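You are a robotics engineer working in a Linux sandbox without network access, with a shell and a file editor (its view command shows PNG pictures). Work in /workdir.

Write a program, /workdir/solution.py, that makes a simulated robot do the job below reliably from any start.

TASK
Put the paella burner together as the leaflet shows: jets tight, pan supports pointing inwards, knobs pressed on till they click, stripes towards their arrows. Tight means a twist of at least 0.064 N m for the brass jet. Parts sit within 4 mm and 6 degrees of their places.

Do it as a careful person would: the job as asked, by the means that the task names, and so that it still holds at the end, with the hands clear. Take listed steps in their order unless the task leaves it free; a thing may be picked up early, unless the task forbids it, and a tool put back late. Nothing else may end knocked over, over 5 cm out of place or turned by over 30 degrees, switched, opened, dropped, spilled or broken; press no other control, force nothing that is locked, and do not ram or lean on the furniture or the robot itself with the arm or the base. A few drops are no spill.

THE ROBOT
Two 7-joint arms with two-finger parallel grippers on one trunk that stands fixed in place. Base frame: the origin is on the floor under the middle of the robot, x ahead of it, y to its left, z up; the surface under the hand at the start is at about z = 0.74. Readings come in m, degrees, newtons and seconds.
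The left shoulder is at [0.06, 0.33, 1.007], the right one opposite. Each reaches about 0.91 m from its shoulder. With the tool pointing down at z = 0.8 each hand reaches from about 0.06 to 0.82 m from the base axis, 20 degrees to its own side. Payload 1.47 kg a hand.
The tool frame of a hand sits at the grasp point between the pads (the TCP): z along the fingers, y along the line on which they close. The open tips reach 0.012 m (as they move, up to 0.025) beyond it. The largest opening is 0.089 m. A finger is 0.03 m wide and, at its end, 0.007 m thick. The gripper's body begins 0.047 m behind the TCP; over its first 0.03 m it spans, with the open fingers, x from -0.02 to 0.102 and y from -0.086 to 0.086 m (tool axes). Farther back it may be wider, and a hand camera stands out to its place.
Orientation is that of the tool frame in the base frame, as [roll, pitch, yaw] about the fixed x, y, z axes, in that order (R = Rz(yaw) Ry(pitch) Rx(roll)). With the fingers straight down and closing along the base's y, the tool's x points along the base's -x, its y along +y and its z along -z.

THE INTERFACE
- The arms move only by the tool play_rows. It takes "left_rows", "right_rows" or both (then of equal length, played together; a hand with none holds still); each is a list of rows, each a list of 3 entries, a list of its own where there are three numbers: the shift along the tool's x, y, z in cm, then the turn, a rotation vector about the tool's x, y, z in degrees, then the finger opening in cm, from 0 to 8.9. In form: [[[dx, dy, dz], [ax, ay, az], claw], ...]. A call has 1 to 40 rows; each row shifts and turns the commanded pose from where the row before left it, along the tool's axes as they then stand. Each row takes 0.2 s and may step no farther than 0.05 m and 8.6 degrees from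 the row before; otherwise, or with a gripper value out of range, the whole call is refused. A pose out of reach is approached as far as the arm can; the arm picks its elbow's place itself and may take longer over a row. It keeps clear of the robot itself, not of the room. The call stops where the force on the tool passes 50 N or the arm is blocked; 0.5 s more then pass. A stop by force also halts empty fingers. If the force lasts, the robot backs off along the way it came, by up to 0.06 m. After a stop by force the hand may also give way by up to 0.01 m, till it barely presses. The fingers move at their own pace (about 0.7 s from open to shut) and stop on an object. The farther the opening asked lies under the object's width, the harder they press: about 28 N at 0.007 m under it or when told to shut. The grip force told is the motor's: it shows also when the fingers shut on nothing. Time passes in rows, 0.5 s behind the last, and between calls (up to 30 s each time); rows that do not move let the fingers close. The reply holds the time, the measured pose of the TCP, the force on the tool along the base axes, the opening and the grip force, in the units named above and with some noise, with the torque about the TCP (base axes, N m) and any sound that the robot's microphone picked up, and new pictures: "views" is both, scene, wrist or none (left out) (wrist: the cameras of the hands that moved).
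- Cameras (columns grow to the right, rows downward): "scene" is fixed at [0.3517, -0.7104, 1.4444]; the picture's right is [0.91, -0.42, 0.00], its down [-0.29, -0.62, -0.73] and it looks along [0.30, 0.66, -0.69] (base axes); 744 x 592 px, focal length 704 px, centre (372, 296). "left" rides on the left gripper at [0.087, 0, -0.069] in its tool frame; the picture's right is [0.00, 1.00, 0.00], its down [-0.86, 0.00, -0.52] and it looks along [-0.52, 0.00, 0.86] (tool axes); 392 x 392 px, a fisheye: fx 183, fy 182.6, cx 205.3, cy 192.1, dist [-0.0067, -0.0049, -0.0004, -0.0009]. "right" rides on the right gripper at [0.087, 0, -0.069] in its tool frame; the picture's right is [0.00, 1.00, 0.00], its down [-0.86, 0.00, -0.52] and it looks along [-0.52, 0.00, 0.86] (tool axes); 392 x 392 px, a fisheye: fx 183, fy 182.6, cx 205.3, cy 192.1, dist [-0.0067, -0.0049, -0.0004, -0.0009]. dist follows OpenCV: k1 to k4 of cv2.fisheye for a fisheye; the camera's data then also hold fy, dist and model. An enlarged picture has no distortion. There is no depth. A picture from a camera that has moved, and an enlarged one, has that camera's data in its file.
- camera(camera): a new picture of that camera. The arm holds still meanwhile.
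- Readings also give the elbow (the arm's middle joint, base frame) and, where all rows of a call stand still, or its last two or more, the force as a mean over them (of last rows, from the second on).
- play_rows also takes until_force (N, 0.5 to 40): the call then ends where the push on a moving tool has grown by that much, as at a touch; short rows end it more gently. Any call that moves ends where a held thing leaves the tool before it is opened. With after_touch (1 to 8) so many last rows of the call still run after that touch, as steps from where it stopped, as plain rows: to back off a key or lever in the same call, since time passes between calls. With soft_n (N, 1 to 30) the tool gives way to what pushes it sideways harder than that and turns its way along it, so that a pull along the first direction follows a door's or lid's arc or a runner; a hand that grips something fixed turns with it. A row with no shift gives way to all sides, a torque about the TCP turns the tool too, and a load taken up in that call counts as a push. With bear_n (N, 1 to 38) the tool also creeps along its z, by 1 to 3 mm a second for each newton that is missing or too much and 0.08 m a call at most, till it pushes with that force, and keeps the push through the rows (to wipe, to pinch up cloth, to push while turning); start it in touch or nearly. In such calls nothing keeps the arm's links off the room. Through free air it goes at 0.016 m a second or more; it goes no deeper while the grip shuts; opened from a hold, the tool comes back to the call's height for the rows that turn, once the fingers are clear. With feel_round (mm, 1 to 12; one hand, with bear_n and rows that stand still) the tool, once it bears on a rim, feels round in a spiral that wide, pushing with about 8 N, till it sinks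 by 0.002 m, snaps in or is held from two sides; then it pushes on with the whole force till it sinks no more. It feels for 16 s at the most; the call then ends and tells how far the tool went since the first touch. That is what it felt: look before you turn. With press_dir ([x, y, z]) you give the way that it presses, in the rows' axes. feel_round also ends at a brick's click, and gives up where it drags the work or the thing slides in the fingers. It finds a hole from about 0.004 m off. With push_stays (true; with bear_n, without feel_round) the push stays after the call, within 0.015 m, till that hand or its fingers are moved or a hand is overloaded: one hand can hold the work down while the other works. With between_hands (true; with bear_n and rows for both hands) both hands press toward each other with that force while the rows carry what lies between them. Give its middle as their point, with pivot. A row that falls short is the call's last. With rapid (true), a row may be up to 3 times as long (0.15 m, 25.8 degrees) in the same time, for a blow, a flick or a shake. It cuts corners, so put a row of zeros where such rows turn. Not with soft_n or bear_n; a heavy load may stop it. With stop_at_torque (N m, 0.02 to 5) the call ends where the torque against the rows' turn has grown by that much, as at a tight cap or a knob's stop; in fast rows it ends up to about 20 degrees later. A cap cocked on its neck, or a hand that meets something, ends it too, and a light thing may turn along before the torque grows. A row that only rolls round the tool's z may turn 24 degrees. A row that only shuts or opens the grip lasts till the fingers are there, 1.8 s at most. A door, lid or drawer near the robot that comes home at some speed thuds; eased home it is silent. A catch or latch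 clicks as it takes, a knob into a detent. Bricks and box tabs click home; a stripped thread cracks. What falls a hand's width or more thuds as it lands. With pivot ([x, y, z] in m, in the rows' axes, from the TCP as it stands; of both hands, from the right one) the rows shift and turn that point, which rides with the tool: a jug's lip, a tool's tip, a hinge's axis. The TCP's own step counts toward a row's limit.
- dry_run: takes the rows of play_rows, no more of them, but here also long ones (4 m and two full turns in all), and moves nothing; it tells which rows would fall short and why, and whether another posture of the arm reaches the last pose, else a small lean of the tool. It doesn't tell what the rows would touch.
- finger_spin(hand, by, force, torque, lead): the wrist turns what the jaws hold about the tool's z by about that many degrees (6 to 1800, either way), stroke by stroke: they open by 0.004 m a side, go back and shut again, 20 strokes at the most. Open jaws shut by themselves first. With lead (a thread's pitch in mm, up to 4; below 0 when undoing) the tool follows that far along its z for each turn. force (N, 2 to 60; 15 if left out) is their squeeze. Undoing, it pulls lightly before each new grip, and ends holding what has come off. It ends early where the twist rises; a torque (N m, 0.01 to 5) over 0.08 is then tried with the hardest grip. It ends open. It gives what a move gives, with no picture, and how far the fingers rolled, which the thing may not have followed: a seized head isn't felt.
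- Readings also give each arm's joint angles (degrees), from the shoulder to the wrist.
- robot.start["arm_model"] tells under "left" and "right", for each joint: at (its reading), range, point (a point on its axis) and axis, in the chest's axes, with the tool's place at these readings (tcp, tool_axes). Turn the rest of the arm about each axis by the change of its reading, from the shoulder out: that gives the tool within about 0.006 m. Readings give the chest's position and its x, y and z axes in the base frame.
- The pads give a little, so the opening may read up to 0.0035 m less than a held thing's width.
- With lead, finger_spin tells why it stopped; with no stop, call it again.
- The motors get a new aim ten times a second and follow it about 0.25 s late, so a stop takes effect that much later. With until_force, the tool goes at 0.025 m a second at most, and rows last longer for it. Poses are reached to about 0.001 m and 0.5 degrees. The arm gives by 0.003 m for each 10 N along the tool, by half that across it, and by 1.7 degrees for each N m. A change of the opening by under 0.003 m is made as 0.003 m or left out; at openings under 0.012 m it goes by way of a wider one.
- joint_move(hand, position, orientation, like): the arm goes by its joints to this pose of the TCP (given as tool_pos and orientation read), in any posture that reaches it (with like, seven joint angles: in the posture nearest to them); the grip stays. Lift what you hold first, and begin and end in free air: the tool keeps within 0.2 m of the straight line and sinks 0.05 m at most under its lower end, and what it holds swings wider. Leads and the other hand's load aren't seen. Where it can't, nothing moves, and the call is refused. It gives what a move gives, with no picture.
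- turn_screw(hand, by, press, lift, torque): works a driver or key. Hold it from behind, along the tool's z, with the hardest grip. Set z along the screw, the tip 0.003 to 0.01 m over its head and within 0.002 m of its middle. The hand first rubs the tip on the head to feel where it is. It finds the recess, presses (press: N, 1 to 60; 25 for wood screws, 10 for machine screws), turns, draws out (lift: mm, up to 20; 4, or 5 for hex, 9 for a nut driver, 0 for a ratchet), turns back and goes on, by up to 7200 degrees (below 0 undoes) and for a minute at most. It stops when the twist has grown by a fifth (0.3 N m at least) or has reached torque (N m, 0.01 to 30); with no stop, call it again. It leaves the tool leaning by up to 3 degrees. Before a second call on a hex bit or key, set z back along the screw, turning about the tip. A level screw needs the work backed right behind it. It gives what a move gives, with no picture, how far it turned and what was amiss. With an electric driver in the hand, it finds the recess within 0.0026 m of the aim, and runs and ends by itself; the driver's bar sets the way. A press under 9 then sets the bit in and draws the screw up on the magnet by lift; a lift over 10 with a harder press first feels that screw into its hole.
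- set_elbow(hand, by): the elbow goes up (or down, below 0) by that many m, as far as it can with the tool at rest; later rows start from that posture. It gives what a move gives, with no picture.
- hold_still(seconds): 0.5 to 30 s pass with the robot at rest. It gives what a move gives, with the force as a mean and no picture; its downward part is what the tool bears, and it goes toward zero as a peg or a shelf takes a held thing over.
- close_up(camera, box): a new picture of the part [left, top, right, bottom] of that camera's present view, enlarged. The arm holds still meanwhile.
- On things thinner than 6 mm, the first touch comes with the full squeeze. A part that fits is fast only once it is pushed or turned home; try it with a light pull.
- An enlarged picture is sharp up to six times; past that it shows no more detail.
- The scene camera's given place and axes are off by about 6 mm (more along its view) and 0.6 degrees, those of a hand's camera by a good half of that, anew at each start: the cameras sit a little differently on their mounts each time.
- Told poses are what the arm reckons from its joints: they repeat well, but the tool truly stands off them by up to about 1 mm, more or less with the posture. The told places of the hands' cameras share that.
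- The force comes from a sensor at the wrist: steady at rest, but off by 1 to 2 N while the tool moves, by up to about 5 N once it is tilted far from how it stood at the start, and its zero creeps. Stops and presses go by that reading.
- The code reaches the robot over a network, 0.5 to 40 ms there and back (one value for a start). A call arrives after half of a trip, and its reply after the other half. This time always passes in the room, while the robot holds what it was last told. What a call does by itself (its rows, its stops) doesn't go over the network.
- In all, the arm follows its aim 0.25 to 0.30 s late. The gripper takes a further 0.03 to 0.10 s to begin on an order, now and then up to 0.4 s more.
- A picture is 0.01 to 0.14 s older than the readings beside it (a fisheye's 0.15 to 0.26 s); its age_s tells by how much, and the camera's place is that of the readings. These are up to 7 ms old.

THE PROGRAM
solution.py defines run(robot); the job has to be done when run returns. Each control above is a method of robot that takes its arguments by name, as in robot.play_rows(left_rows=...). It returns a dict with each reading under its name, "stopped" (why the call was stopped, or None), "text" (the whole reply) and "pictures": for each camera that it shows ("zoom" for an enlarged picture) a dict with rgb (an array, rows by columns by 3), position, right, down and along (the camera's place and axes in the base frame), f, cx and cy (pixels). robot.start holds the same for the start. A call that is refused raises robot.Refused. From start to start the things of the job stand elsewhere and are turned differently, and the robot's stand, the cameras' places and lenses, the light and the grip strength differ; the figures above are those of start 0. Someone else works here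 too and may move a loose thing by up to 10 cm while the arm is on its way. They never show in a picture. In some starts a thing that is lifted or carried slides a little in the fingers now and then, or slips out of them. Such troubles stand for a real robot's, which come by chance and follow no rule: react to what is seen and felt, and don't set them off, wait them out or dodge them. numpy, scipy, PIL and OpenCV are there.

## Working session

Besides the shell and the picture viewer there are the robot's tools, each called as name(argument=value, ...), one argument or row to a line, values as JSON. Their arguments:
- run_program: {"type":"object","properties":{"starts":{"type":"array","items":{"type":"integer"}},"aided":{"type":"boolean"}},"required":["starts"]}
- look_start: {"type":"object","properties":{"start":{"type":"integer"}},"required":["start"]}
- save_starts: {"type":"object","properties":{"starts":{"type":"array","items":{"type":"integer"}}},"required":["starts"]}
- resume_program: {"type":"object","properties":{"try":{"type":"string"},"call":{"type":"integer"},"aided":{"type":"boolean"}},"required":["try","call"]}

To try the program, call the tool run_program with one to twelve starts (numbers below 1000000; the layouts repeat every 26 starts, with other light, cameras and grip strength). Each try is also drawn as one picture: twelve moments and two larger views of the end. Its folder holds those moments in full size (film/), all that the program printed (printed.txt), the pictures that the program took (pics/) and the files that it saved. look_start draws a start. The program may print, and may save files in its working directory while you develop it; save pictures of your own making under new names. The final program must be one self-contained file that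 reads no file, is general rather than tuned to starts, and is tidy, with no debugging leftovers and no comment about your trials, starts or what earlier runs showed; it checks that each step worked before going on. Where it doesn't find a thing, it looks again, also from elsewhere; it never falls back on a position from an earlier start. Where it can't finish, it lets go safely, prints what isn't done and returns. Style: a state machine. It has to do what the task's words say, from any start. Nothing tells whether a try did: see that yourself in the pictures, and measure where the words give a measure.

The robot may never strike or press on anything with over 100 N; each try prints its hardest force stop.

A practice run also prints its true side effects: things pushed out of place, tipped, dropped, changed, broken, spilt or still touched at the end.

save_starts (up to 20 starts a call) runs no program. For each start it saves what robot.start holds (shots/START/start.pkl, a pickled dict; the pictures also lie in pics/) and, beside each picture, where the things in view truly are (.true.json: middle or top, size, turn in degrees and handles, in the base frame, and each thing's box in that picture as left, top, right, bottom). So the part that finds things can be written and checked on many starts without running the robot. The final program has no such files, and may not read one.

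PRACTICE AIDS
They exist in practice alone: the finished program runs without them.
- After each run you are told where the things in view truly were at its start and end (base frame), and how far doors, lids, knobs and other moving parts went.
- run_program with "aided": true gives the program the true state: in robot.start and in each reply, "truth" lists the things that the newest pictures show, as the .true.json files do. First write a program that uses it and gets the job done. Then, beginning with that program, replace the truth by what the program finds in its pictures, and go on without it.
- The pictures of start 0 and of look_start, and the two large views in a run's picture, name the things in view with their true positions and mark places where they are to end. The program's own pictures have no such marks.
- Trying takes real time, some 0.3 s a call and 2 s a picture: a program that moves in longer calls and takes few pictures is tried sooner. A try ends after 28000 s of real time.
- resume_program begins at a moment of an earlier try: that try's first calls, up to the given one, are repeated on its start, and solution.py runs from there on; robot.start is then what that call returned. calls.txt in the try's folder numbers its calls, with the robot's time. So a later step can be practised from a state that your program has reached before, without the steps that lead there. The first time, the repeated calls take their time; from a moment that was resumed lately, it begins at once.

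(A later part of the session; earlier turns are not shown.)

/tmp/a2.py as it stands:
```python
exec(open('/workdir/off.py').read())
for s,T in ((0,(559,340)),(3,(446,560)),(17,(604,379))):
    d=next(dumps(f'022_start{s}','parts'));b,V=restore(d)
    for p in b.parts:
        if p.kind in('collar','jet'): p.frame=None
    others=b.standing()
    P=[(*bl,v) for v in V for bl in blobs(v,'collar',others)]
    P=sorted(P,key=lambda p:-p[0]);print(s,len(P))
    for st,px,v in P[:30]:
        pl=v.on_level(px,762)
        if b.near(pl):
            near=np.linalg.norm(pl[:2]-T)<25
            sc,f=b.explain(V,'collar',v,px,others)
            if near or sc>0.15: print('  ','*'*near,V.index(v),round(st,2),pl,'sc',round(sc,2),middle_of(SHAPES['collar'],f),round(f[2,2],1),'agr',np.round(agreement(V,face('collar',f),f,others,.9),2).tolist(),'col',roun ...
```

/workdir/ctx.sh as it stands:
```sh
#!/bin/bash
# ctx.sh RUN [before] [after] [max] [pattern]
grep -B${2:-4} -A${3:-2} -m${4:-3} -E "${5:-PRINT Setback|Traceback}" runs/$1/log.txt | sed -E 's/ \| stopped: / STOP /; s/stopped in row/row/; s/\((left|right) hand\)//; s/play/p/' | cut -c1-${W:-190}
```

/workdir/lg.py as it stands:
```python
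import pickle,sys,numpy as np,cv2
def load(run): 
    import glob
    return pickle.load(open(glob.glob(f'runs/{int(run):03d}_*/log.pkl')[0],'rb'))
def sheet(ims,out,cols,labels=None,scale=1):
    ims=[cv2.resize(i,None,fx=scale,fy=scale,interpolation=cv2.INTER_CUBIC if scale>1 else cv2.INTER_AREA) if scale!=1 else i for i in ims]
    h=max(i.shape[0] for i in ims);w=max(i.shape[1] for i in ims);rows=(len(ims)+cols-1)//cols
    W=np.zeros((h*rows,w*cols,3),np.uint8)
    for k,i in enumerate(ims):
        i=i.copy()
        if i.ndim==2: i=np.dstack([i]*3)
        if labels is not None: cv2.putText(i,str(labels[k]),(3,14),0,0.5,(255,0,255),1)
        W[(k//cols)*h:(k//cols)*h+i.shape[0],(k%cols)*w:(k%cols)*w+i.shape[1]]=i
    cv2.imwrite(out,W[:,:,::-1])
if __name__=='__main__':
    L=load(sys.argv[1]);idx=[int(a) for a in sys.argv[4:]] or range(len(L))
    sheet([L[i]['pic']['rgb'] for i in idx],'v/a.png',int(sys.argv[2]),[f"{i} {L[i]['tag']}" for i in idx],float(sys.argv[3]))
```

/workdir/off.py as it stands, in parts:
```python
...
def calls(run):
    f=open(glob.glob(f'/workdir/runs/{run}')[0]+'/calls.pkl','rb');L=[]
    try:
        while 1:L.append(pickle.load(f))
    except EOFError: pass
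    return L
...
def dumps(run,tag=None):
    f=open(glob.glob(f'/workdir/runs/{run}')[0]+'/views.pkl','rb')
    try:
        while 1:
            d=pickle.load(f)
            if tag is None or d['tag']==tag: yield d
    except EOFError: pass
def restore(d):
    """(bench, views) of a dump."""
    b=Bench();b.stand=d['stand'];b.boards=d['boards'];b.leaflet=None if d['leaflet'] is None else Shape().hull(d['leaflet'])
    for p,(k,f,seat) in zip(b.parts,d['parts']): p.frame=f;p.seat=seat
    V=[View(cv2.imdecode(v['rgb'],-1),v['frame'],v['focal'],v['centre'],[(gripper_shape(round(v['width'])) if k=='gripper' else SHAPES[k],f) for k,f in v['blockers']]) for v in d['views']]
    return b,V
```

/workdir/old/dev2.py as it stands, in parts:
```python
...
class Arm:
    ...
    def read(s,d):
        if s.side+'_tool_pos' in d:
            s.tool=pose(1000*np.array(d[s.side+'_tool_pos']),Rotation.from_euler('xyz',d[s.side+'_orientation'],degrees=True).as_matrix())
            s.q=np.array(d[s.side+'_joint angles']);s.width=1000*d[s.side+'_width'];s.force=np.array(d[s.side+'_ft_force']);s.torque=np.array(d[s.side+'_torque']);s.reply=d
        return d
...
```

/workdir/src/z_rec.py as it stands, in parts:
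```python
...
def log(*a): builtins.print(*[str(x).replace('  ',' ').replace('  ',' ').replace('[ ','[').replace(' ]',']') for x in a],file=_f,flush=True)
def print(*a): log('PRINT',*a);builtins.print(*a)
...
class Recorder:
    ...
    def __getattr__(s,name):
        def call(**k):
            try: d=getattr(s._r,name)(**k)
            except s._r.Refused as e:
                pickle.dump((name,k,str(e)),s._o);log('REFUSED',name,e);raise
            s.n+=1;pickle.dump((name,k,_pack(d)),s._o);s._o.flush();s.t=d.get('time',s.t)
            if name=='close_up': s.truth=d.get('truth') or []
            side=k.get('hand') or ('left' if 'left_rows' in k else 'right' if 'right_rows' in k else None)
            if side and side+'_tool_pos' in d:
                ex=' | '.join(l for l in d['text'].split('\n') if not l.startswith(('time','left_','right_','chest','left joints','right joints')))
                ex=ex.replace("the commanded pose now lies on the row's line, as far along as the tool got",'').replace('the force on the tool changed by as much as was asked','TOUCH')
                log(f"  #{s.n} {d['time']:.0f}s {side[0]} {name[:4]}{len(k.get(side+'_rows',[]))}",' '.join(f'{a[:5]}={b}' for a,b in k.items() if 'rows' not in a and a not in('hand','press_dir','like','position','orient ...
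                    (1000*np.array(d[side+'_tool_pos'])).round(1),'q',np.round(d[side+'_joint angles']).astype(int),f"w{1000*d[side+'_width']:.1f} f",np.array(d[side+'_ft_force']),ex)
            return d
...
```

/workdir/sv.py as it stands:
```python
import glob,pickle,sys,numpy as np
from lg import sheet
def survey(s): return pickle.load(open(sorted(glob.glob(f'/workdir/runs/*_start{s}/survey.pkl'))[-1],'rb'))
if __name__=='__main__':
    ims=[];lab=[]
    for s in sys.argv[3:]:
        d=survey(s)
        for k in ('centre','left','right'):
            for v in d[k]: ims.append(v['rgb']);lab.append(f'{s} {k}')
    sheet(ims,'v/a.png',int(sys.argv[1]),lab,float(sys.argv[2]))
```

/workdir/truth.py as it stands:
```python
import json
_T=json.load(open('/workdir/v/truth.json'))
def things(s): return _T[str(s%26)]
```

```bash
cd /workdir && sed -i "s/'\*'\*near/'*'*int(near)/" /tmp/a2.py && python /tmp/a2.py 2>&1 | head -60
```

```text
0 44
    3 0.59 [785.1 386.  762. ] sc 0.38 [783.  399.9 762. ] 0.0 agr [0.38, 61.0] col 0.41
    2 0.5 [495.9 157.3 762. ] sc 0.28 [503.9 159.2 762. ] -0.0 agr [0.28, 47.0] col 0.52
    2 0.5 [519.9 439.1 762. ] sc 0.66 [519.8 438.2 752. ] -0.0 agr [0.66, 70.0] col 0.58
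    0 0.43 [ 736.8 -214.8  762. ] sc 0.21 [ 739.1 -224.   762. ] 0.0 agr [0.21, 80.0] col 0.41
    2 0.41 [493.4 398.1 762. ] sc 0.32 [498.1 393.2 762. ] 0.0 agr [0.32, 47.0] col 0.46
    0 0.4 [ 730.5 -457.3  762. ] sc 0.26 [ 732.4 -450.   762. ] -0.0 agr [0.26, 73.0] col 0.27
    0 0.36 [ 448.1 -311.7  762. ] sc 0.27 [ 455.6 -318.   762. ] -0.0 agr [0.27, 37.0] col 0.27
    0 0.33 [ 451.9 -212.9  762. ] sc 0.2 [ 459.1 -215.1  762. ] -0.0 agr [0.21, 58.0] col 0.24
    1 0.31 [ 746.4 -215.8  762. ] sc 0.26 [ 744.9 -220.1  762. ] 0.0 agr [0.26, 74.0] col 0.37
    3 0.3 [790.8 158.5 762. ] sc 0.18 [785.9 165.4 762. ] -0.0 agr [0.23, 90.0] col 0.2
    2 0.28 [494.  248.7 762. ] sc 0.18 [498.6 247.3 762. ] -0.0 agr [0.31, 38.0] col 0.15
    1 0.27 [ 747.7 -354.5  762. ] sc 0.16 [ 742.3 -344.1  752. ] -0.0 agr [0.23, 65.0] col 0.17
3 25
    0 0.41 [714.7 -60.1 762. ] sc 0.21 [710.9 -65.  762. ] -0.0 agr [0.26, 78.0] col 0.2
    2 0.31 [435.1 305.9 762. ] sc 0.16 [441.5 313.5 762. ] -0.0 agr [0.21, 56.0] col 0.18
    0 0.3 [ 427.6 -212.8  762. ] sc 0.15 [ 435.  -204.4  762. ] -0.0 agr [0.28, 39.0] col 0.13
    1 0.28 [727.4 -61.8 762. ] sc 0.24 [720.2 -65.1 762. ] -0.0 agr [0.24, 82.0] col 0.37
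    2 0.26 [416.8 381.6 762. ] sc 1.0 [426.6 385.1 763.1] 1.0 agr [1.0, 40.0] col 0.47
    2 0.25 [718.4 441.5 762. ] sc 0.23 [706.5 439.1 762. ] -0.0 agr [0.35, 51.0] col 0.16
    0 0.24 [ 425.1 -162.5  762. ] sc 0.27 [ 432.1 -174.7  762. ] -0.0 agr [0.53, 39.0] col 0.13
   * 2 0.23 [442.  570.3 762. ] sc 1.0 [446.1 560.3 762. ] 1.0 agr [1.0, 40.0] col 0.45
    3 0.12 [724.8 409.9 762. ] sc 0.29 [719.4 408.1 752. ] 0.0 agr [0.29, 47.0] col 0.29
17 22
    2 0.59 [505.7 407.5 762. ] sc 0.69 [505.6 408.2 752. ] 0.0 agr [0.69, 52.0] col 0.81
    1 0.51 [ 839.4 -171.   762. ] sc 0.22 [ 837.8 -176.3  762. ] 0.0 agr [0.22, 59.0] col 0.38
    0 0.41 [ 834.  -171.9  762. ] sc 0.22 [ 837.8 -176.3  762. ] 0.0 agr [0.22, 59.0] col 0.38
    2 0.38 [556.7 289.9 762. ] sc 0.23 [561.3 296.3 762. ] 0.0 agr [0.23, 62.0] col 0.26
    0 0.38 [ 548.3 -129.5  762. ] sc 0.29 [ 555.2 -127.5  762. ] -0.0 agr [0.29, 51.0] col 0.29
    0 0.37 [ 521.1 -279.4  762. ] sc 0.21 [ 528.7 -275.4  762. ] 0.0 agr [0.21, 36.0] col 0.37
    1 0.31 [ 796.5 -408.4  762. ] sc 0.23 [ 794.7 -403.2  762. ] -0.0 agr [0.23, 71.0] col 0.41
   * 3 0.23 [597.1 383.2 762. ] sc 0.95 [604.4 379.2 762. ] 1.0 agr [0.95, 80.0] col 0.41
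   * 2 0.21 [602.6 383.  762. ] sc 0.95 [604.4 379.2 762. ] 1.0 agr [0.95, 80.0] col 0.41
```

```bash
cd /workdir && echo 14; ./ctx.sh 022_start14 12 3 2; echo; echo 21; grep -v '^ *#' runs/022_start21/log.txt | head -14 | cut -c1-230; echo 22;  W=170 ./ctx.sh 022_start22 8 4 3
```

```text
14
 #295 750s l p20  [682.6 118. 942.9] q [5 43 24 62 -16 78 -51] w32.8 f [-0.6 0.3 -0.1] 
 SEATED True small ring [680.9 126.7 793.] t0 h-2 TRUTH d[1.1 1.3 0.] t0 y-90.0
 #298 755s l p14  [736.2 539.7 941.5] q [-25 32 10 86 -9 38 -33] w32.8 f [-0.2 0.9 0.5] 
 #301 760s l p16  [716. 577.5 939.9] q [-13 31 -9 88 9 38 53] w32.8 f [-0.2 0.8 0.2] 
 STUDY large ring [785.7 577.3 756.9] t3 h39 TRUTH d[-0.7 -0.3 -0.9] t4 y152.0 moved [-1.1 0.4 0.7] like 0.71
== 761s PICK large ring left g7 cost 0.8 fits True -> [680.9 126.7 793.] t0 h-2
 #304 767s l p22  [717. 524.1 880.7] q [-24 54 14 50 -9 78 -65] w32.8 f [-0.7 0.3 0.1] 
 #305 770s l p10 until=3.0 [717.1 523.4 845.6] q [-24 55 14 54 -9 73 -65] w32.8 f [-0.7 0.2 0.3] 
 #306 772s l p11 until=3.0 [715.6 522.2 804.9] q [-24 57 13 59 -9 68 -64] w32.8 f [-0.8 0.4 0.] 
 #307 773s l p2  [715.4 521.3 803.9] q [-24 57 13 59 -9 67 -64] w32.8 f [-0.9 0.4 0.3] 
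 #308 778s l p18 until=3.0 [714.4 521.2 780.1] q [-24 58 13 60 -9 64 -64] w32.8 f [-0.8 0.3 0.2] 
 #309 778s l p1  [714.4 521.3 780.2] q [-24 58 13 60 -9 64 -65] w20.0 f [-0.8 0.6 0.3] 
PRINT Setback: the fingers did not close on the large ring.
= recover
 #310 780s l p1  [714.4 521.2 780.2] q [-24 58 13 60 -9 64 -65] w33.3 f [-0.7 0.5 0.2] 
 #311 782s l p8  [714.7 521.1 881.4] q [-24 53 14 53 -8 77 -65] w33.3 f [-0.8 0.4 0.] 
 #312 785s l p10  [733.7 541. 942.3] q [-25 32 10 86 -8 39 -33] w33.3 f [-0.4 0.7 0.3] 
 #315 790s l p16  [715. 578.4 940.5] q [-13 31 -10 88 9 37 53] w33.3 f [-0.4 0.8 0.6] 
 STUDY large ring [785.7 576.4 756.9] t3 h36 TRUTH d[-0.7 -0.4 -0.9] t4 y152.0 moved [-0. -0.9 -0.] like 0.71
== 790s PICK large ring left g8 cost 0.8 fits True -> [680.9 126.7 793.] t0 h-2
 #318 797s l p23  [713.9 526.3 883.9] q [-33 49 20 62 -1 69 -73] w33.3 f [-0.9 0.5 0.1] 
 #319 799s l p10 until=3.0 [714.3 526. 848.4] q [-32 52 20 64 -1 66 -73] w33.3 f [-0.9 0.5 0.2] 
 #320 802s l p11 until=3.0 [711.8 526.1 807.2] q [-33 53 19 68 -1 60 -74] w33.3 f [-1.1 0.7 0.] 
 #321 803s l p2  [712.6 524.7 807.4] q [-32 53 19 67 -2 60 -74] w33.3 f [-0.8 0.6 0.] 
 #322 807s l p19 until=3.0 [711.2 525.1 783.] q [-33 55 19 68 -2 57 -75] w33.3 f [-0.6 0.5 0.1] 
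 #323 808s l p2  [711. 524. 782.9] q [-33 55 19 69 -2 57 -75] w33.3 f [-0.8 0.7 0.1] 
 #324 809s l p1  [710.9 524.5 783.2] q [-32 55 19 68 -2 58 -74] w19.5 f [-1.9 1.8 1.5] 
PRINT Setback: the fingers did not close on the large ring.
= recover
 #325 810s l p1  [710.9 524.3 783.1] q [-32 55 19 68 -2 58 -74] w33.3 f [-0.8 0.6 -0.1] 
 #326 812s l p8  [710.1 524.8 883.4] q [-32 48 20 63 -1 69 -73] w33.3 f [-1. 0.7 -0.1] 

21
= locate_stand
= calibrate
 CAL [667.8 72.4 740.] -2.3 [0.5 1.8 0.]
= survey
 PARTS je[456 -99 748] je[741 -178 758] co[430 -118 752] co[516 508 752] sm[737 396 757] la[735 382 758] su[703 -196 802] su[729 -312 802] su[772 -180 802] su[798 -297 802] kn[531 -268 761] kn[616 -272 760]
 STUDY jet [743.4 -178.5 757.1] t89 h-163 TRUTH d[1.6 -0.5 0.9] t90 y-163.0 moved [0.4 -1.4 -0.7] like 0.88
 STUDY jet None moved False like False
= search
 PARTS je[455 6 748] je[741 -179 757] co[452 -69 752] co[516 508 752] sm[737 396 757] la[735 382 758] su[703 -196 802] su[729 -312 802] su[772 -180 802] su[798 -297 802] kn[531 -268 761] kn[616 -272 760]
 STUDY jet None moved False like False
= search
 PARTS je[387 53 748] je[741 -179 757] co[451 82 752] co[516 508 752] sm[737 396 757] la[735 382 758] su[703 -196 802] su[729 -312 802] su[772 -180 802] su[798 -297 802] kn[531 -268 761] kn[616 -272 760]
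 STUDY jet None moved False like False
= search
22
 #351 867s r p10  [669.7 -403.9 885.3] q [28 37 -32 90 -15 58 99] w17.6 f [0.3 -0.5 0.1] 
 #352 869s r p10 until=3.0 [670.4 -404.5 849.4] q [27 40 -31 91 -14 55 100] w17.6 f [0. -0.5 0.] 
 #353 874s r p19 until=3.0 [670.2 -405. 825.6] q [27 42 -31 92 -14 52 101] w17.6 f [0.2 -0.4 -0.2] 
 #354 874s r p2  [670.4 -404.6 825.8] q [27 42 -31 92 -14 52 102] w17.6 f [0.1 -0.3 -0.3] 
 #355 875s r p1  [670.3 -404.5 825.8] q [27 42 -31 92 -14 52 102] w9.9 f [-0.1 -0.2 -0.3] 
 #356 878s r p10 until=9.0 [670.1 -404.8 860.2] q [28 39 -32 91 -14 56 100] w9.9 f [0.2 -0.6 -1.5] 
 #357 880s r p7  [670.3 -404.6 930.2] q [28 34 -33 87 -15 64 97] w9.9 f [0.3 -0.4 -1.5] 
 #358 882s r p26  [684.4 -316.2 931.3] q [26 32 -24 84 -11 64 75] w0.0 f [0.3 -0.5 -0.5] heard: thud | row 6 : the held thing left the tool; the commanded pose is now the
PRINT Setback: the part slipped out of the right hand.
= recover
= search
 #359 885s r p14  [581.1 -287.1 1007.8] q [19 0 -14 114 -1 54 6] w88.3 f [0.4 -0.2 -0.4] 
 #365 888s r p6  [647.4 -348.6 1008.7] q [13 13 -17 98 5 58 -6] w88.3 f [-0.1 -0.1 -0.4] 
--
 #371 900s r p10  [672.4 -284.3 928.5] q [10 30 -8 82 4 68 -42] w88.3 f [-0.2 0. -0.1] 
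 #374 905s r p16  [669.7 -287.5 929.1] q [23 32 -26 83 14 68 51] w88.3 f [-0.2 0. -0.4] 
 STUDY support [670.2 -266.8 788.1] t1 h-90 TRUTH d[-0.2 -1.2 -0.1] t2 y-90.0 moved [0.6 0.5 -0.] like 0.82
== 906s PICK support right g5 cost 0.5 fits True -> [729.2 36.5 798.] t0 h42
 #377 910s r p11  [669.5 -283.8 885.2] q [43 44 -40 82 -3 67 101] w18.3 f [0.1 -0.4 -0.1] 
 #378 912s r p10 until=3.0 [671. -284.7 849.5] q [42 47 -40 83 -3 63 103] w18.3 f [0. -0.3 -0.1] 
 #379 913s r p2  [669.6 -283.7 849.7] q [43 46 -40 84 -3 62 103] w18.3 f [0.3 -0.4 -0.3] 
 #380 917s r p19 until=3.0 [670.1 -283.2 829.2] q [42 48 -39 85 -2 61 104] w18.1 f [0.1 -0.5 0.3] row 18 : TOUCH; 
PRINT Setback: the hand met something on its way down to the support.
= recover
 #381 919s r p6  [670. -284.1 884.8] q [43 44 -40 82 -4 67 102] w18.3 f [-0.2 -0.5 -0.2] 
 #382 922s r p10  [713. -403.9 925.2] q [13 32 -25 86 17 53 50] w18.3 f [0. -0.3 -0.4] 
 #385 927s r p16  [715.8 -401.3 927.7] q [-1 30 -7 86 4 52 -42] w18.3 f [-0.1 -0.3 -0.2] 
--
 #475 1090s r p8  [586.8 -327.1 1009.6] q [13 0 -13 113 0 54 0] w88.3 f [-0.2 -0.4 -0.4] 
 #481 1094s r p9  [390.3 -400.2 1006.3] q [8 -29 -16 136 -8 72 -4] w88.3 f [-0.1 0.1 -0.2] 
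 #482 1097s l p14  [429.5 7. 1008.5] q [2 -5 41 117 -6 58 46] w88.3 f [0.3 0.4 0.8] 
 #488 1101s l p8  [590.9 6.5 1008.3] q [6 24 36 86 -23 66 46] w88.3 f [-0.2 0.8 0.5] 
 #494 1105s l p13  [430.7 336.5 1009.2] q [-16 -31 13 142 9 57 -8] w88.3 f [-0.1 0.2 0.5] 
 #500 1109s l p8  [590.7 336.7 1008.4] q [-17 2 17 112 0 55 0] w88.3 f [0. 0.5 0.5] 
 PARTS su[351 -302 745] kn[587 -329 761] kn[483 -366 760]
 #506 1133s l p9  [389.5 400.4 1007.] q [-22 -28 9 136 4 71 -16] w88.3 f [-0.1 0.6 0.8] 
PRINT Setback: the right arm cannot get a close look.
= recover
PRINT Setback: the right arm cannot get a close look.
= recover
PRINT Setback: the right arm cannot get a close look.
```

View /workdir/runs/022_start14/film.png

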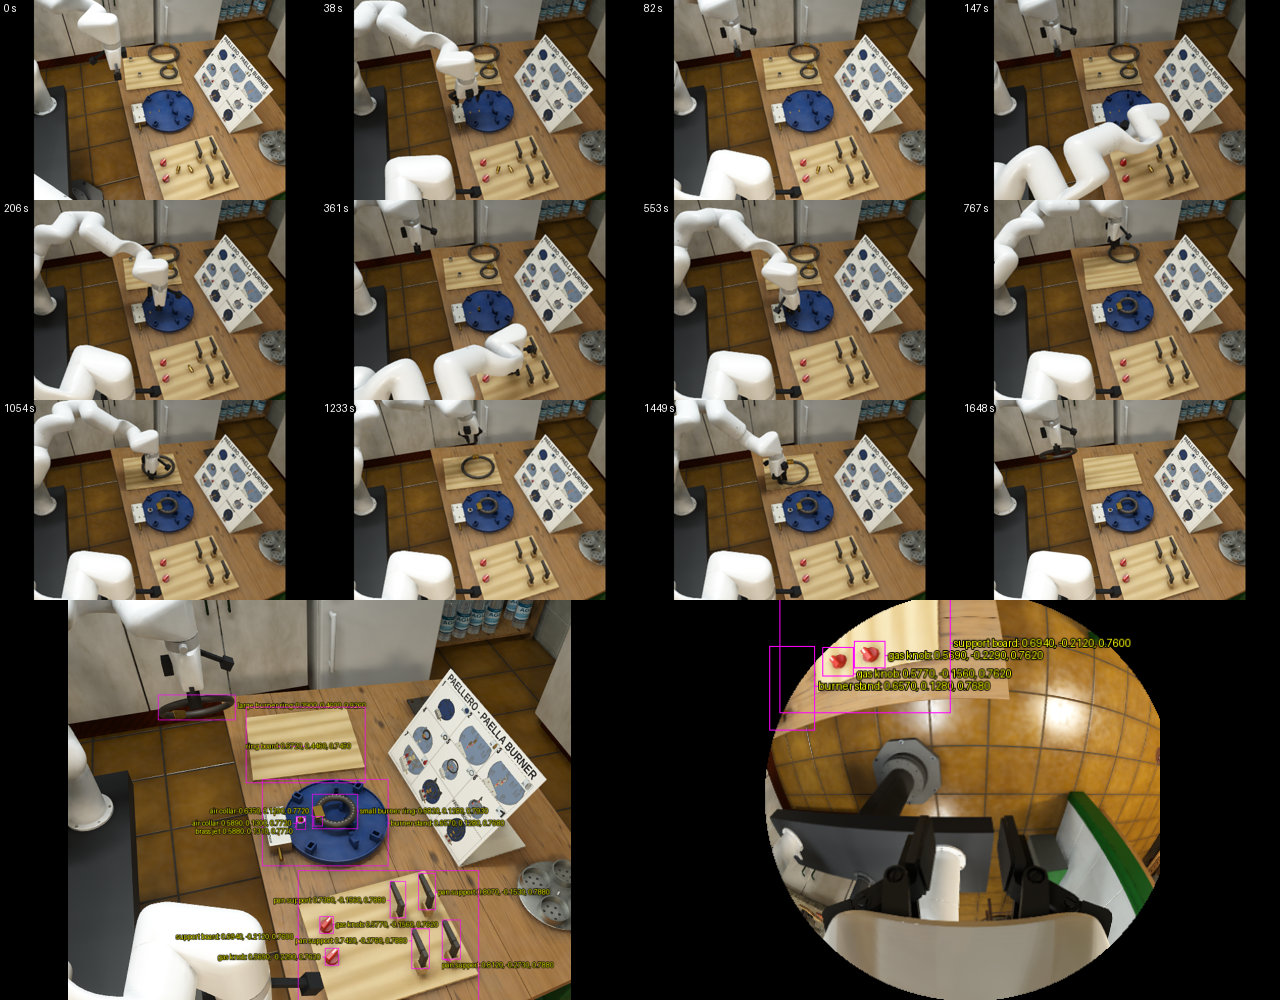

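```bash
cd /workdir && export W=200; echo 5; ./ctx.sh 022_start5 4 8 1 | grep -v p1[0-9]; echo 17; ./ctx.sh 022_start17 3 1 1;  echo 6; ./ctx.sh 022_start6 3 2 3 'fell short'; grep -h 'PICK' runs/022_start6/log.txt | cut -c1-110
```

```text
5
 #151 385s r p1  [641.9 -288.4 778.6] q [12 36 -9 100 7 45 89] w34.0 f [-0.1 -0.1 0.7] 
PRINT Setback: the part slipped out of the right hand.
= recover
 #153 389s r p6  [642.6 -288.8 879.9] q [13 27 -10 96 5 58 90] w0.0 f [-0.1 -0.2 0.4] 
= search
 #160 396s r p6  [602.3 -320.3 1004.1] q [8 4 -7 110 0 55 1] w88.0 f [-0.1 -0.2 0.1] 
 PARTS je[645 -281 758] co[464 437 762] co[409 403 763] sm[611 366 758] la[609 366 758] su[644 -228 802] su[637 -347 802] su[714 -232 802] su[707 -351 802] kn[527 -276 761] kn[434 -318 760]
17
 #197 504s l p2  [682.9 -145.7 777.8] q [30 64 9 84 -5 -25 -6] w24.3 f [0.4 0.3 -2.] 
 #198 505s l p1  [682.9 -145.8 777.8] q [30 64 9 84 -5 -25 -6] w16.0 f [0.4 0.4 -1.8] 
 #199 507s l p10 until=9.0 [682.7 -145.5 812.] q [30 58 9 87 -5 -23 -6] w0.0 f [0.4 0.7 -2.2] row 9 : the held thing left the tool; the commanded pose is now the measured one
PRINT Setback: the part slipped out of the left hand.
= recover
6
 #356 904s l p1  [533.9 128.8 791.] q [9 24 15 118 -11 39 16] w33.2 f [0.6 0.1 0.6] 
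 LEVEL [-1.6 0.7 0.2]
 #357 906s l p7  [527.6 126.1 876.] q [7 14 17 115 -6 51 12] w33.6 f [0.6 -0.2 0.6] 
PRINT Setback: the left arm did not get where it was sent: it fell short.
= recover
 #358 910s l p13  [696.8 464.3 909.8] q [-18 40 10 70 -7 71 -56] w33.2 f [0.5 -0.3 0.4] 
--
 #498 1209s l p1  [549. 208.5 834.9] q [6 38 17 86 -20 86 -15] w17.6 f [0.5 0. 1.1] 
 LEVEL [0.1 0.3 -0.3]
 #499 1211s l p6  [550.6 214.7 886.3] q [7 35 17 83 -19 93 -16] w17.6 f [0.6 0.1 1.] 
PRINT Setback: the left arm did not get where it was sent: it fell short.
= recover
 #500 1214s l p12  [390.1 400.3 1006.8] q [-13 -27 0 136 0 71 -12] w17.6 f [0.6 -0.3 0.9] 
== 123s PICK jet right g33 cost 4.9 fits False -> [577.7 -194.2 757.8] t90 h150
== 176s PICK jet left g4 cost 1.5 fits False -> [552.6 422.7 767.] t0 h-23
== 227s PICK jet left g0 cost 0.0 fits True -> [582.6 129.1 776.9] t0 h-14
== 393s PICK support right g15 cost 4.2 fits False -> [529.1 28.8 798.] t0 h46
== 438s PICK jet right g8 cost 3.1 fits False -> [532.6 -106.2 757.8] t90 h150
== 498s PICK support right g13 cost 4.2 fits False -> [726.1 230.5 797.9] t0 h-134
== 556s PICK jet right g7 cost 2.8 fits False -> [532.6 -106.2 757.8] t90 h150
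== 608s PICK jet left g4 cost 1.6 fits False -> [552.6 422.7 767.] t0 h-23
== 654s PICK jet left g0 cost 0.0 fits True -> [535.6 128.6 777.] t0 h-29
== 794s PICK collar left g0 cost 0.0 fits True -> [582.6 129.1 771.9] t0 h-29
== 850s PICK collar left g0 cost 0.0 fits True -> [535.6 128.6 772.] t0 h-14
== 915s PICK small ring left g6 cost 0.8 fits True -> [627.6 129.7 792.9] t0 h1
== 970s PICK large ring left g6 cost 0.8 fits True -> [627.6 129.7 792.9] t0 h1
== 1020s PICK support left g10 cost 0.3 fits True -> [692.6 196.2 797.9] t0 h46
== 1075s PICK support left g4 cost 0.2 fits True -> [694.1 64.7 797.9] t0 h-44
== 1150s PICK support left g8 cost 0.6 fits True -> [561.1 194.6 797.9] t0 h136
== 1223s PICK support right g10 cost 0.0 fits True -> [562.6 63.1 798.] t0 h-134
== 1295s PICK knob right g2 cost 0.0 fits True -> [474.2 159.9 790.2] t0 h1
== 1356s PICK knob right g1 cost 0.1 fits True -> [475. 95.9 790.2] t0 h1
```

```bash
cd /workdir && cat > /tmp/a3.py <<'E'
exec(open('/workdir/off.py').read())
D=[d for d in dumps('022_start22','parts')]
ims=[]
for d in D[1:3]:
    b,V=restore(d)
    ims+=[v.rgb.astype(np.uint8) for v in V[:2]]
    print(d['n'],[(t['name'],t['centre'],t.get('tilt'),t.get('yaw')) for t in d['truth'] if 'pan' in t['name']])
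d=next(dumps('022_start21','parts'));b,V=restore(d);ims+=[v.rgb.astype(np.uint8) for v in V[:2]]
sheet(ims,'v/a.png',3,scale=0.8)
E
python /tmp/a3.py
```

```text
370 [('pan support', [0.74, -0.268, 0.788], 2, -90.0), ('pan support', [0.67, -0.268, 0.788], 2, -90.0), ('pan support', [0.74, -0.388, 0.788], 2, -90.0), ('pan support', [0.655, -0.308, 0.759], 53, -68.0)]
505 [('pan support', [0.599, 0.043, 0.797], 3, 132.0), ('pan support', [0.721, -0.095, 0.797], 3, -48.0), ('pan support', [0.728, 0.035, 0.797], 3, 42.0), ('pan support', [0.655, -0.308, 0.759], 53, -68.0)]
```

View /workdir/v/a.png

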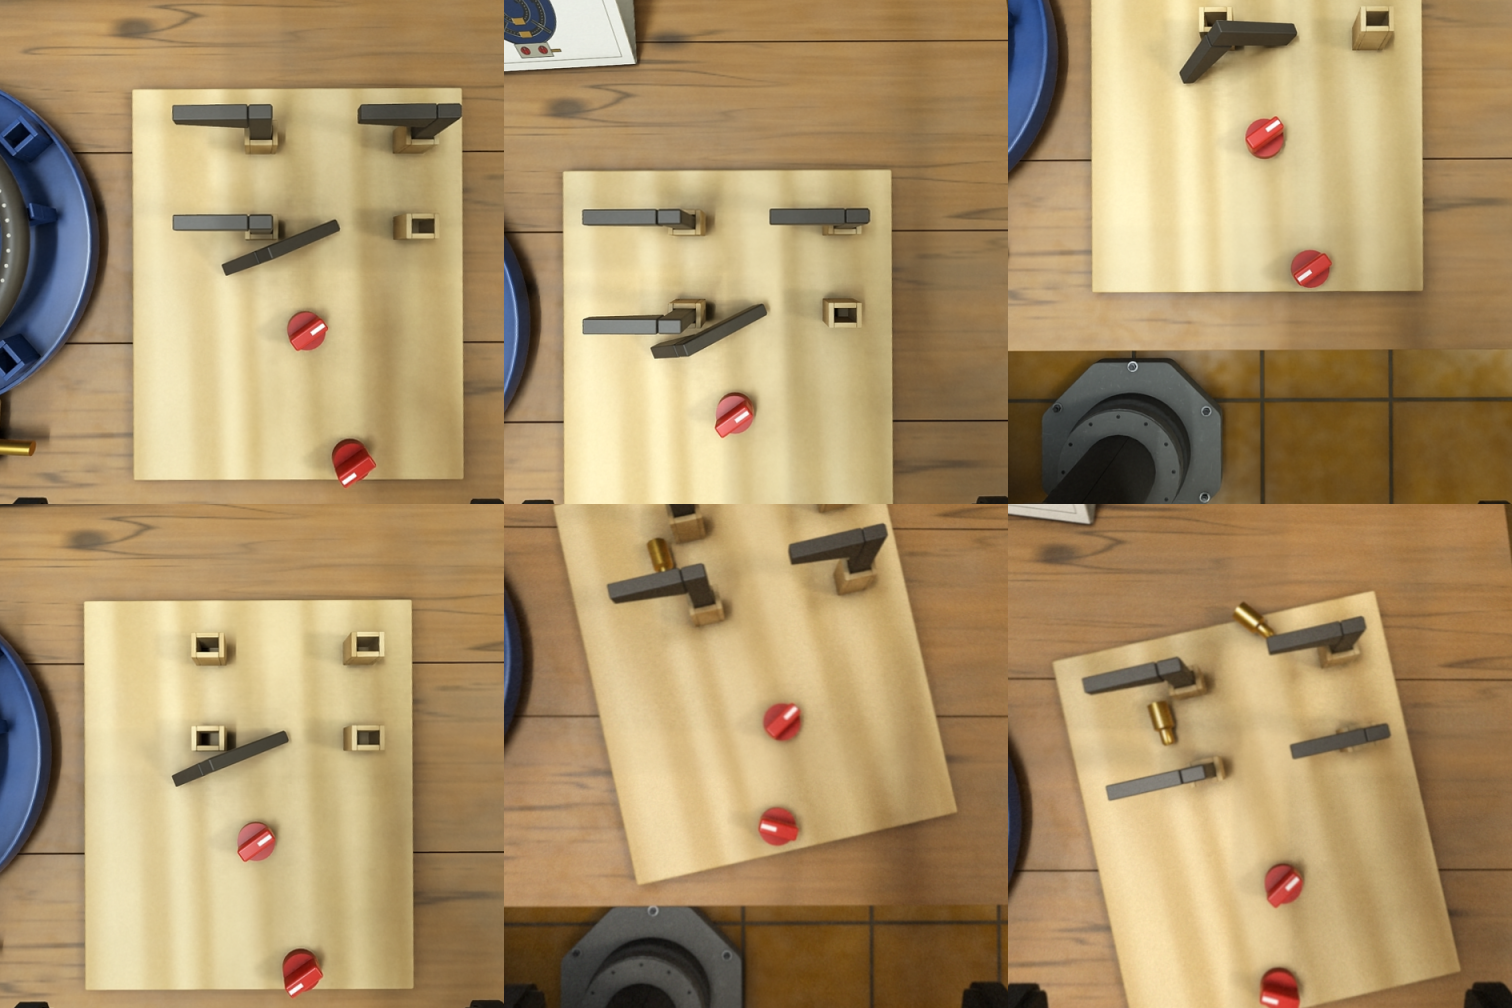

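```bash
cd /workdir && export W=210; ./ctx.sh 022_start6 9 3 2 'fell short'; python - <<'E'
exec(open('/workdir/off.py').read())
L=calls('022_start6')
for n in (357,499):
    print(np.round([r[0] for r in L[n][1]['left_rows']],2).tolist(),np.round([r[1] for r in L[n][1]['left_rows']],2).tolist()); print(L[n][2]['text'][:700].replace('\n',' | '))
E
```

```text
 HOLD d [0.3 -0.2 -0.] r [0. 0.1 0.] agree [0.99, 200.0] nominal: [536.3 128.4 836.1] t0 h-15 TRUTH d[0.7 0.6 -0.1] t0 y53.0
 #351 878s l p8 until=3.0 [535.4 129.1 828.9] q [7 20 17 116 -8 45 14] w22.0 f [0.5 -0.3 0.7] 
 #352 879s l p2  [536. 127.4 829.3] q [7 20 17 116 -8 46 14] w22.0 f [0.2 -0.1 0.5] 
 #353 882s l p30 until=3.0 [535.7 128.2 811.] q [8 22 16 117 -9 42 15] w22.0 f [0.3 -0.2 0.5] row 15 : TOUCH; 
 #354 884s l p8 bear_=6.0 [535.7 128.4 797.3] q [8 24 16 117 -10 40 16] w22.0 f [0.1 -0.2 0.6] 
 #355 902s l p8 bear_=6.0 feel_=4.0 [534. 128.5 791.2] q [9 24 15 118 -11 38 16] w22.0 f [12.1 0.6 2.6] the left tool went since the first touch: [-0.0019, 0.0002, 0.0001]
 #356 904s l p1  [533.9 128.8 791.] q [9 24 15 118 -11 39 16] w33.2 f [0.6 0.1 0.6] 
 LEVEL [-1.6 0.7 0.2]
 #357 906s l p7  [527.6 126.1 876.] q [7 14 17 115 -6 51 12] w33.6 f [0.6 -0.2 0.6] 
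PRINT Setback: the left arm did not get where it was sent: it fell short.
= recover
 #358 910s l p13  [696.8 464.3 909.8] q [-18 40 10 70 -7 71 -56] w33.2 f [0.5 -0.3 0.4] 
 #361 914s l p16  [697.3 475.8 908.5] q [-8 40 -8 69 6 71 37] w33.6 f [0.4 -0.2 0.8] 
--
 #492 1183s l p10 until=3.0 [548.1 207.2 861.9] q [6 36 18 85 -20 90 -15] w10.0 f [0.5 -0.2 -0.1] 
 #493 1186s l p23 until=3.0 [547.9 206.8 850.6] q [6 37 18 86 -20 88 -15] w10.0 f [1.3 -0.9 -0.7] row 10 : TOUCH; 
 #494 1188s l p8 bear_=6.0 [548.1 206.7 842.6] q [6 37 18 86 -21 87 -15] w10.0 f [2.6 -1.7 0.6] 
 #495 1206s l p8 bear_=6.0 feel_=4.0 [549.1 208.4 835.] q [6 38 17 86 -20 86 -15] w10.0 f [-3.9 -7.2 6.4] the left tool went since the first touch: [0.0008, 0.0016, 0.0]
 #496 1207s l p2  [549.1 208.5 835.] q [6 38 17 86 -20 86 -15] w10.0 f [-2.1 -8.1 2.6] 
 #497 1208s l p2  [549.1 208.5 835.] q [6 38 17 86 -20 86 -15] w10.0 f [-1.9 -8.4 0.2] 
 #498 1209s l p1  [549. 208.5 834.9] q [6 38 17 86 -20 86 -15] w17.6 f [0.5 0. 1.1] 
 LEVEL [0.1 0.3 -0.3]
 #499 1211s l p6  [550.6 214.7 886.3] q [7 35 17 83 -19 93 -16] w17.6 f [0.6 0.1 1.] 
PRINT Setback: the left arm did not get where it was sent: it fell short.
= recover
 #500 1214s l p12  [390.1 400.3 1006.8] q [-13 -27 0 136 0 71 -12] w17.6 f [0.6 -0.3 0.9] 
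 #501 1217s r p12  [671. -256.7 926.8] q [1 30 8 82 -4 67 -38] w24.4 f [0.6 -0.2 0.4] 
[[0.01, -0.01, -0.94], [0.03, -0.03, -2.34], [0.03, -0.03, -2.34], [0.03, -0.03, -2.34], [0.01, -0.01, -0.94], [0.0, 0.0, 0.0], [0.0, 0.0, 0.0]] [[-0.0, -0.0, 0.0], [0.0, 0.0, 0.0], [0.0, 0.0, 0.0], [0.0, 0.0, 0.0], [0.0, 0.0, 0.0], [0.0, 0.0, 0.0], [0.0, 0.0, 0.0]]
time: 905.5 | left_tool_pos: [0.5276, 0.1261, 0.876] | left_orientation: [-179.8, 0.2, -15.2] | left_ft_force: [0.6, -0.2, 0.6] | left_mean force: [0.52, -0.17, 0.71] | left_torque: [0.02, 0.13, 0.0] | left_width: 0.0336 | left_gripper_force: 0.0 | left_joint angles: [7.4, 14.3, 17.2, 115.3, -5.6, 51.3, 12.4] | left_elbow: [0.1779, 0.2991, 1.2779] | right_tool_pos: [0.3901, -0.3997, 1.0071] | right_orientation: [179.9, -0.2, 0.2] | right_ft_force: [0.1, 0.0, 0.6] | right_mean force: [0.02, 0.06, 0.59] | right_torque: [0.0, 0.0, -0.01] | right_width: 0.0244 | right_gripper_force: 0.0 | right_joint angles: [-11.0, -27.5, -0.8, 136.4, -0.4, 70.9, -11.7] | right_elbow: [-0.0269, -0.314, 1.291] | left joints allow a turn about the to
[[-0.35, 0.01, -0.62], [-0.88, 0.04, -1.55], [-0.88, 0.04, -1.55], [-0.35, 0.01, -0.62], [0.0, 0.0, 0.0], [0.0, 0.0, 0.0]] [[-0.0, -0.0, 0.0], [0.0, 0.0, 0.0], [0.0, 0.0, 0.0], [0.0, 0.0, 0.0], [0.0, 0.0, 0.0], [0.0, 0.0, 0.0]]
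time: 1210.9 | left_tool_pos: [0.5506, 0.2147, 0.8863] | left_orientation: [179.9, 30.0, -43.5] | left_ft_force: [0.6, 0.1, 1.0] | left_mean force: [0.48, 0.08, 1.08] | left_torque: [-0.08, 0.05, 0.05] | left_width: 0.0176 | left_gripper_force: 0.0 | left_joint angles: [6.8, 34.8, 16.6, 82.8, -19.4, 92.6, -16.4] | left_elbow: [0.265, 0.29, 1.2191] | right_tool_pos: [0.39, -0.3997, 1.0071] | right_orientation: [179.9, -0.2, 0.2] | right_ft_force: [0.4, 0.1, 0.4] | right_mean force: [0.45, 0.16, 0.38] | right_torque: [0.0, 0.07, -0.02] | right_width: 0.0244 | right_gripper_force: 0.1 | right_joint angles: [-10.9, -27.5, -0.9, 136.4, -0.4, 70.9, -11.7] | right_elbow: [-0.0269, -0.314, 1.291] | left joints allow a turn about the too
```

```bash
cd /workdir && python - <<'E'
import re,glob
for f in sorted(glob.glob('runs/02[12]_*/log.txt')):
    kind=None
    for l in open(f):
        if 'PICK' in l: kind=' '.join(l.split()[3:7])
        m=re.match(r' HOLD d \[(.*?)\] r \[(.*?)\] agree \[(.*?),.*TRUTH d\[(.*?)\] t(\d+)',l)
        if m:
            d=[float(x) for x in m[1].split()];r=[float(x) for x in m[2].split()];t=[float(x) for x in m[4].split()]
            if max(map(abs,d))>2 or max(map(abs,r))>3 or float(m[3])<0.6 or max(map(abs,t))>3: print(f.split('/')[1],kind,l.strip()[5:].replace('nominal: ',''))
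E
grep -c 'feel_=' runs/022_*/log.txt | tr '\n' ' '; grep -h -B2 'feel_=' runs/022_*/log.txt | grep 'bear_=6.0 \[' | sed -E 's/.* f \[//' | tr '\n' ' '
```

```text
021_start16 jet left g0 cost d [-0.2 0.1 -0.9] r [-0. -0.2 0.] agree [0.54, 137.0] [684.8 122.3 839.2] t0 h-14 TRUTH d[-0.8 0.7 -0.2] t0 y41.0
021_start16 jet left g0 cost d [-0.2 0.1 -1.1] r [-0. -0. -0.] agree [0.51, 138.0] [637.7 120.8 839.5] t0 h-13 TRUTH d[-0.7 1.2 0.5] t0 y12.0
021_start16 large ring left g7 d [-0.6 0. -1.2] r [-0. -0.7 0.] agree [0.5, 171.0] [730.2 125.1 855.5] t0 h2 TRUTH d[0.8 1.9 0.5] t0 y-88.0
021_start16 support right g14 cost d [-0.1 0. 0.9] r [-0. -0. 0.] agree [0.57, 234.0] [633.4 21. 859.9] t0 h47 TRUTH d[0.6 1. -0.9] t1 y47.0
021_start16 support right g14 cost d [0.1 0. 0.5] r [-0. -0.2 0.] agree [0.59, 234.0] [634.3 20.9 860.3] t0 h47 TRUTH d[0.7 2.1 -0.3] t3 y46.0
021_start16 support right g17 cost d [0. 0. 0.6] r [-0. -0.5 0.] agree [0.56, 148.0] [626.9 220.5 860.2] t0 h-43 TRUTH d[0.1 -0.5 -6.2] t2 y-43.0
021_start16 support left g5 cost d [-0.1 -0. -1.] r [-0. 0.3 0.] agree [0.5, 48.0] [793.7 192.2 860.2] t0 h47 TRUTH d[0.3 1.8 -0.2] t3 y47.0
021_start16 support right g19 cost d [0.1 -0. 0.8] r [-0. 0.6 -0.] agree [0.6, 135.0] [797.7 60.1 860.3] t0 h-43 TRUTH d[-2.7 1.9 -6.3] t5 y-44.0
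021_start16 support right g19 cost d [0.2 -0. 1.2] r [-0. 1.7 0.] agree [0.49, 136.0] [796.9 59.4 860.8] t1 h-43 TRUTH d[-0.9 0.6 -5.8] t2 y-43.0
021_start16 support right g19 cost d [0. -0.1 0.7] r [-0. 0.9 -0.] agree [0.64, 138.0] [796.1 58.5 861.4] t1 h-43 TRUTH d[-0.1 1.5 -5.4] t2 y-44.0
021_start2 large ring left g7 d [-0.2 -0. -0.1] r [0. -1.1 -0.] agree [0.42, 174.0] [710.8 116.8 855.1] t0 h-2 TRUTH d[0.2 0.2 1.9] t1 y-92.0
021_start25 jet left g0 cost d [-0.2 -0. -1.6] r [-0. -0.4 0.] agree [0.53, 140.0] [548.6 -19.1 839.5] t0 h-32 TRUTH d[-0.6 0.1 0.5] t0 y51.0
021_start25 small ring left g44 d [-1.7 -0.1 0.9] r [-0. -0.9 -0.] agree [0.39, 203.0] [633.1 321. 863.7] t0 h0 TRUTH d[0.9 2. 0.3] t1 y-91.0
021_start25 small ring left g7 d [-0.3 0. -0.] r [-0. -1.6 0.] agree [0.53, 195.0] [594.2 -21.3 854.3] t0 h-3 TRUTH d[0.8 -0.7 -0.3] t0 y-94.0
021_start25 large ring left g7 d [0.2 -0. -1.2] r [0. 0.5 0.] agree [0.52, 165.0] [593.4 -20.3 855.9] t0 h-3 TRUTH d[-0.4 -0.7 1.1] t0 y-93.0
021_start4 jet right g0 cost d [0.1 -0. 0.7] r [-0. -0. 0.] agree [0.59, 134.0] [627.2 -17.3 839.9] t0 h27 TRUTH d[0.8 0.3 -0.9] t0 y-85.0
021_start4 jet left g0 cost d [-0.1 -0. -0.1] r [0. -0.2 -0.] agree [0.5, 135.0] [579.6 -14.1 838.8] t0 h-33 TRUTH d[0.4 0.1 0.2] t1 y-9.0
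021_start4 large ring left g7 d [-0.2 -0. 0.4] r [0. -1.4 -0.] agree [0.56, 169.0] [671.6 -18.9 854.2] t0 h-3 TRUTH d[0.4 0.9 -0.2] t1 y-93.0
022_start0 jet right g0 cost d [-0. -0. 0.8] r [0. -0.2 0.] agree [0.58, 135.0] [635.5 -31.6 841.] t0 h29 TRUTH d[-0.5 -0.4 -1.] t0 y56.0
022_start0 jet right g0 cost d [-0. -0. 0.8] r [0. -0.1 -0.] agree [0.45, 135.0] [588.2 -31.5 841.] t0 h30 TRUTH d[-0.2 0.5 -1.] t1 y50.0
022_start14 small ring left g3 d [1.8 0.1 2.6] r [-0. -0.6 0.] agree [0.6, 230.0] [681.1 126.7 857.] t0 h-2 TRUTH d[0.9 3.3 -2.] t1 y-90.0
022_start14 large ring left g12 d [0.2 -0. 1.] r [-0. 0.6 0.] agree [0.17, 135.0] [720.5 463.2 865.3] t0 h55 TRUTH d[-1.5 -14.2 -52.3] t32 y177.0
022_start14 large ring left g44 d [-0.7 0. 1.2] r [-0. -0.1 -0.] agree [0.59, 164.0] [671.2 423.3 863.4] t0 h55 TRUTH d[-0.2 0.7 -1.4] t2 y172.0
022_start14 large ring left g11 d [-0.1 -0. 0.] r [0. 0.5 0.] agree [0.13, 169.0] [590.1 520. 864.6] t0 h85 TRUTH d[8.9 -13. -47.6] t34 y-147.0
022_start22 small ring left g7 d [-0.7 -0. -1.5] r [-0. -0.2 0.] agree [0.59, 196.0] [659.9 -25. 857.1] t0 h-4 TRUTH d[1.1 -1. 0.9] t1 y-94.0
022_start5 jet left g4 cost d [-0.3 -0. -2.4] r [0. -0.1 0.] agree [0.83, 130.0] [533.4 250.1 874.1] t0 h4 TRUTH d[-3.4 0.9 1.9] t0 y13.0
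022_start5 small ring left g6 d [-0.1 0. -0.8] r [-0. -2.5 0.] agree [0.31, 244.0] [605. 30. 857.4] t0 h0 TRUTH d[1. 5. -0.4] t1 y-87.0
022_start5 large ring left g6 d [0.3 0. 1.3] r [-0. 0.7 -0.] agree [0.47, 154.0] [604.8 28.5 857.] t0 h0 TRUTH d[0.2 2.5 -5.] t1 y-89.0
022_start5 support right g5 cost d [0. -0. 0.1] r [0. -0.1 -0.] agree [0.56, 52.0] [670.1 95.4 862.4] t0 h46 TRUTH d[1.9 2.6 -0.4] t2 y46.0
022_start6 jet right g33 cost d [-0.1 -0. -0.9] r [0. 0.2 -0.] agree [0.29, 104.0] [577.8 -194.9 863.2] t90 h150 TRUTH d[1.2 3.9 0.8] t86 y41.0
022_start6 jet left g0 cost d [-0.2 -0.1 -0.7] r [-0. -0.1 -0.] agree [0.51, 134.0] [535.8 128.1 841.] t0 h-29 TRUTH d[0.2 -0.1 0.] t0 y-95.0
022_start6 small ring left g6 d [-0.1 0. -0.6] r [-0. -2.3 0.] agree [0.33, 233.0] [627.7 130. 857.1] t0 h1 TRUTH d[1.3 4. -0.1] t0 y-86.0
022_start7 jet right g207 cost d [-0.1 -0. -0.7] r [-0. -0. 0.] agree [0.29, 143.0] [538.8 -209.7 862.6] t90 h120 TRUTH d[2.2 -0.3 0.4] t90 y11.0
022_start7 small ring left g8 d [0.5 -0. 0.7] r [-0. 1.2 -0.] agree [0.43, 228.0] [722.8 -22.2 856.8] t0 h0 TRUTH d[1.2 -3.8 -0.8] t1 y-94.0
022_start9 jet left g0 cost d [-0.2 -0. -0.8] r [-0. -0.3 -0.] agree [0.5, 138.0] [641.9 119.2 841.] t0 h-28 TRUTH d[-0.9 -0.2 -1.] t0 y-54.0
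022_start9 support left g23 cost d [-0. -0. -0.8] r [-0. 1.6 0.] agree [0.54, 155.0] [795.5 191.7 861.6] t0 h48 TRUTH d[-0.5 -0.7 -5.6] t3 y48.0
runs/022_start0/log.txt:0 runs/022_start14/log.txt:1 runs/022_start17/log.txt:2 runs/022_start21/log.txt:0 runs/022_start22/log.txt:1 runs/022_start3/log.txt:0 runs/022_start5/log.txt:2 runs/022_start6/log.txt:7 runs/022_start7/log.txt:3 runs/022_start9/log.txt:4 -1.1 0.2 5.]  -2.2 -1.8 4.7]  -1.1 0.9 5.5]  -2.2 -0.4 4.9]  -1.3 -1.4 4.6]  -0.8 -0.6 4.1]  -1.3 -2.2 4.6]  1.1 2.8 -0.5]  0.1 -0.2 0.6]  0.1 -0.5 -0.5]  2.6 -1.7 0.6]  2.3 2.2 0.2]  -0.6 -2.2 5.8]  -1. -0.3 4.8]  -2.8 0.6 5.3]  -2.3 -1.7 4.9]  -1.8 -0.5 4.6]  -1.6 -1.1 4.6]  -0.4 -1.1 4.7]  -1.3 0. 5.3]  
```

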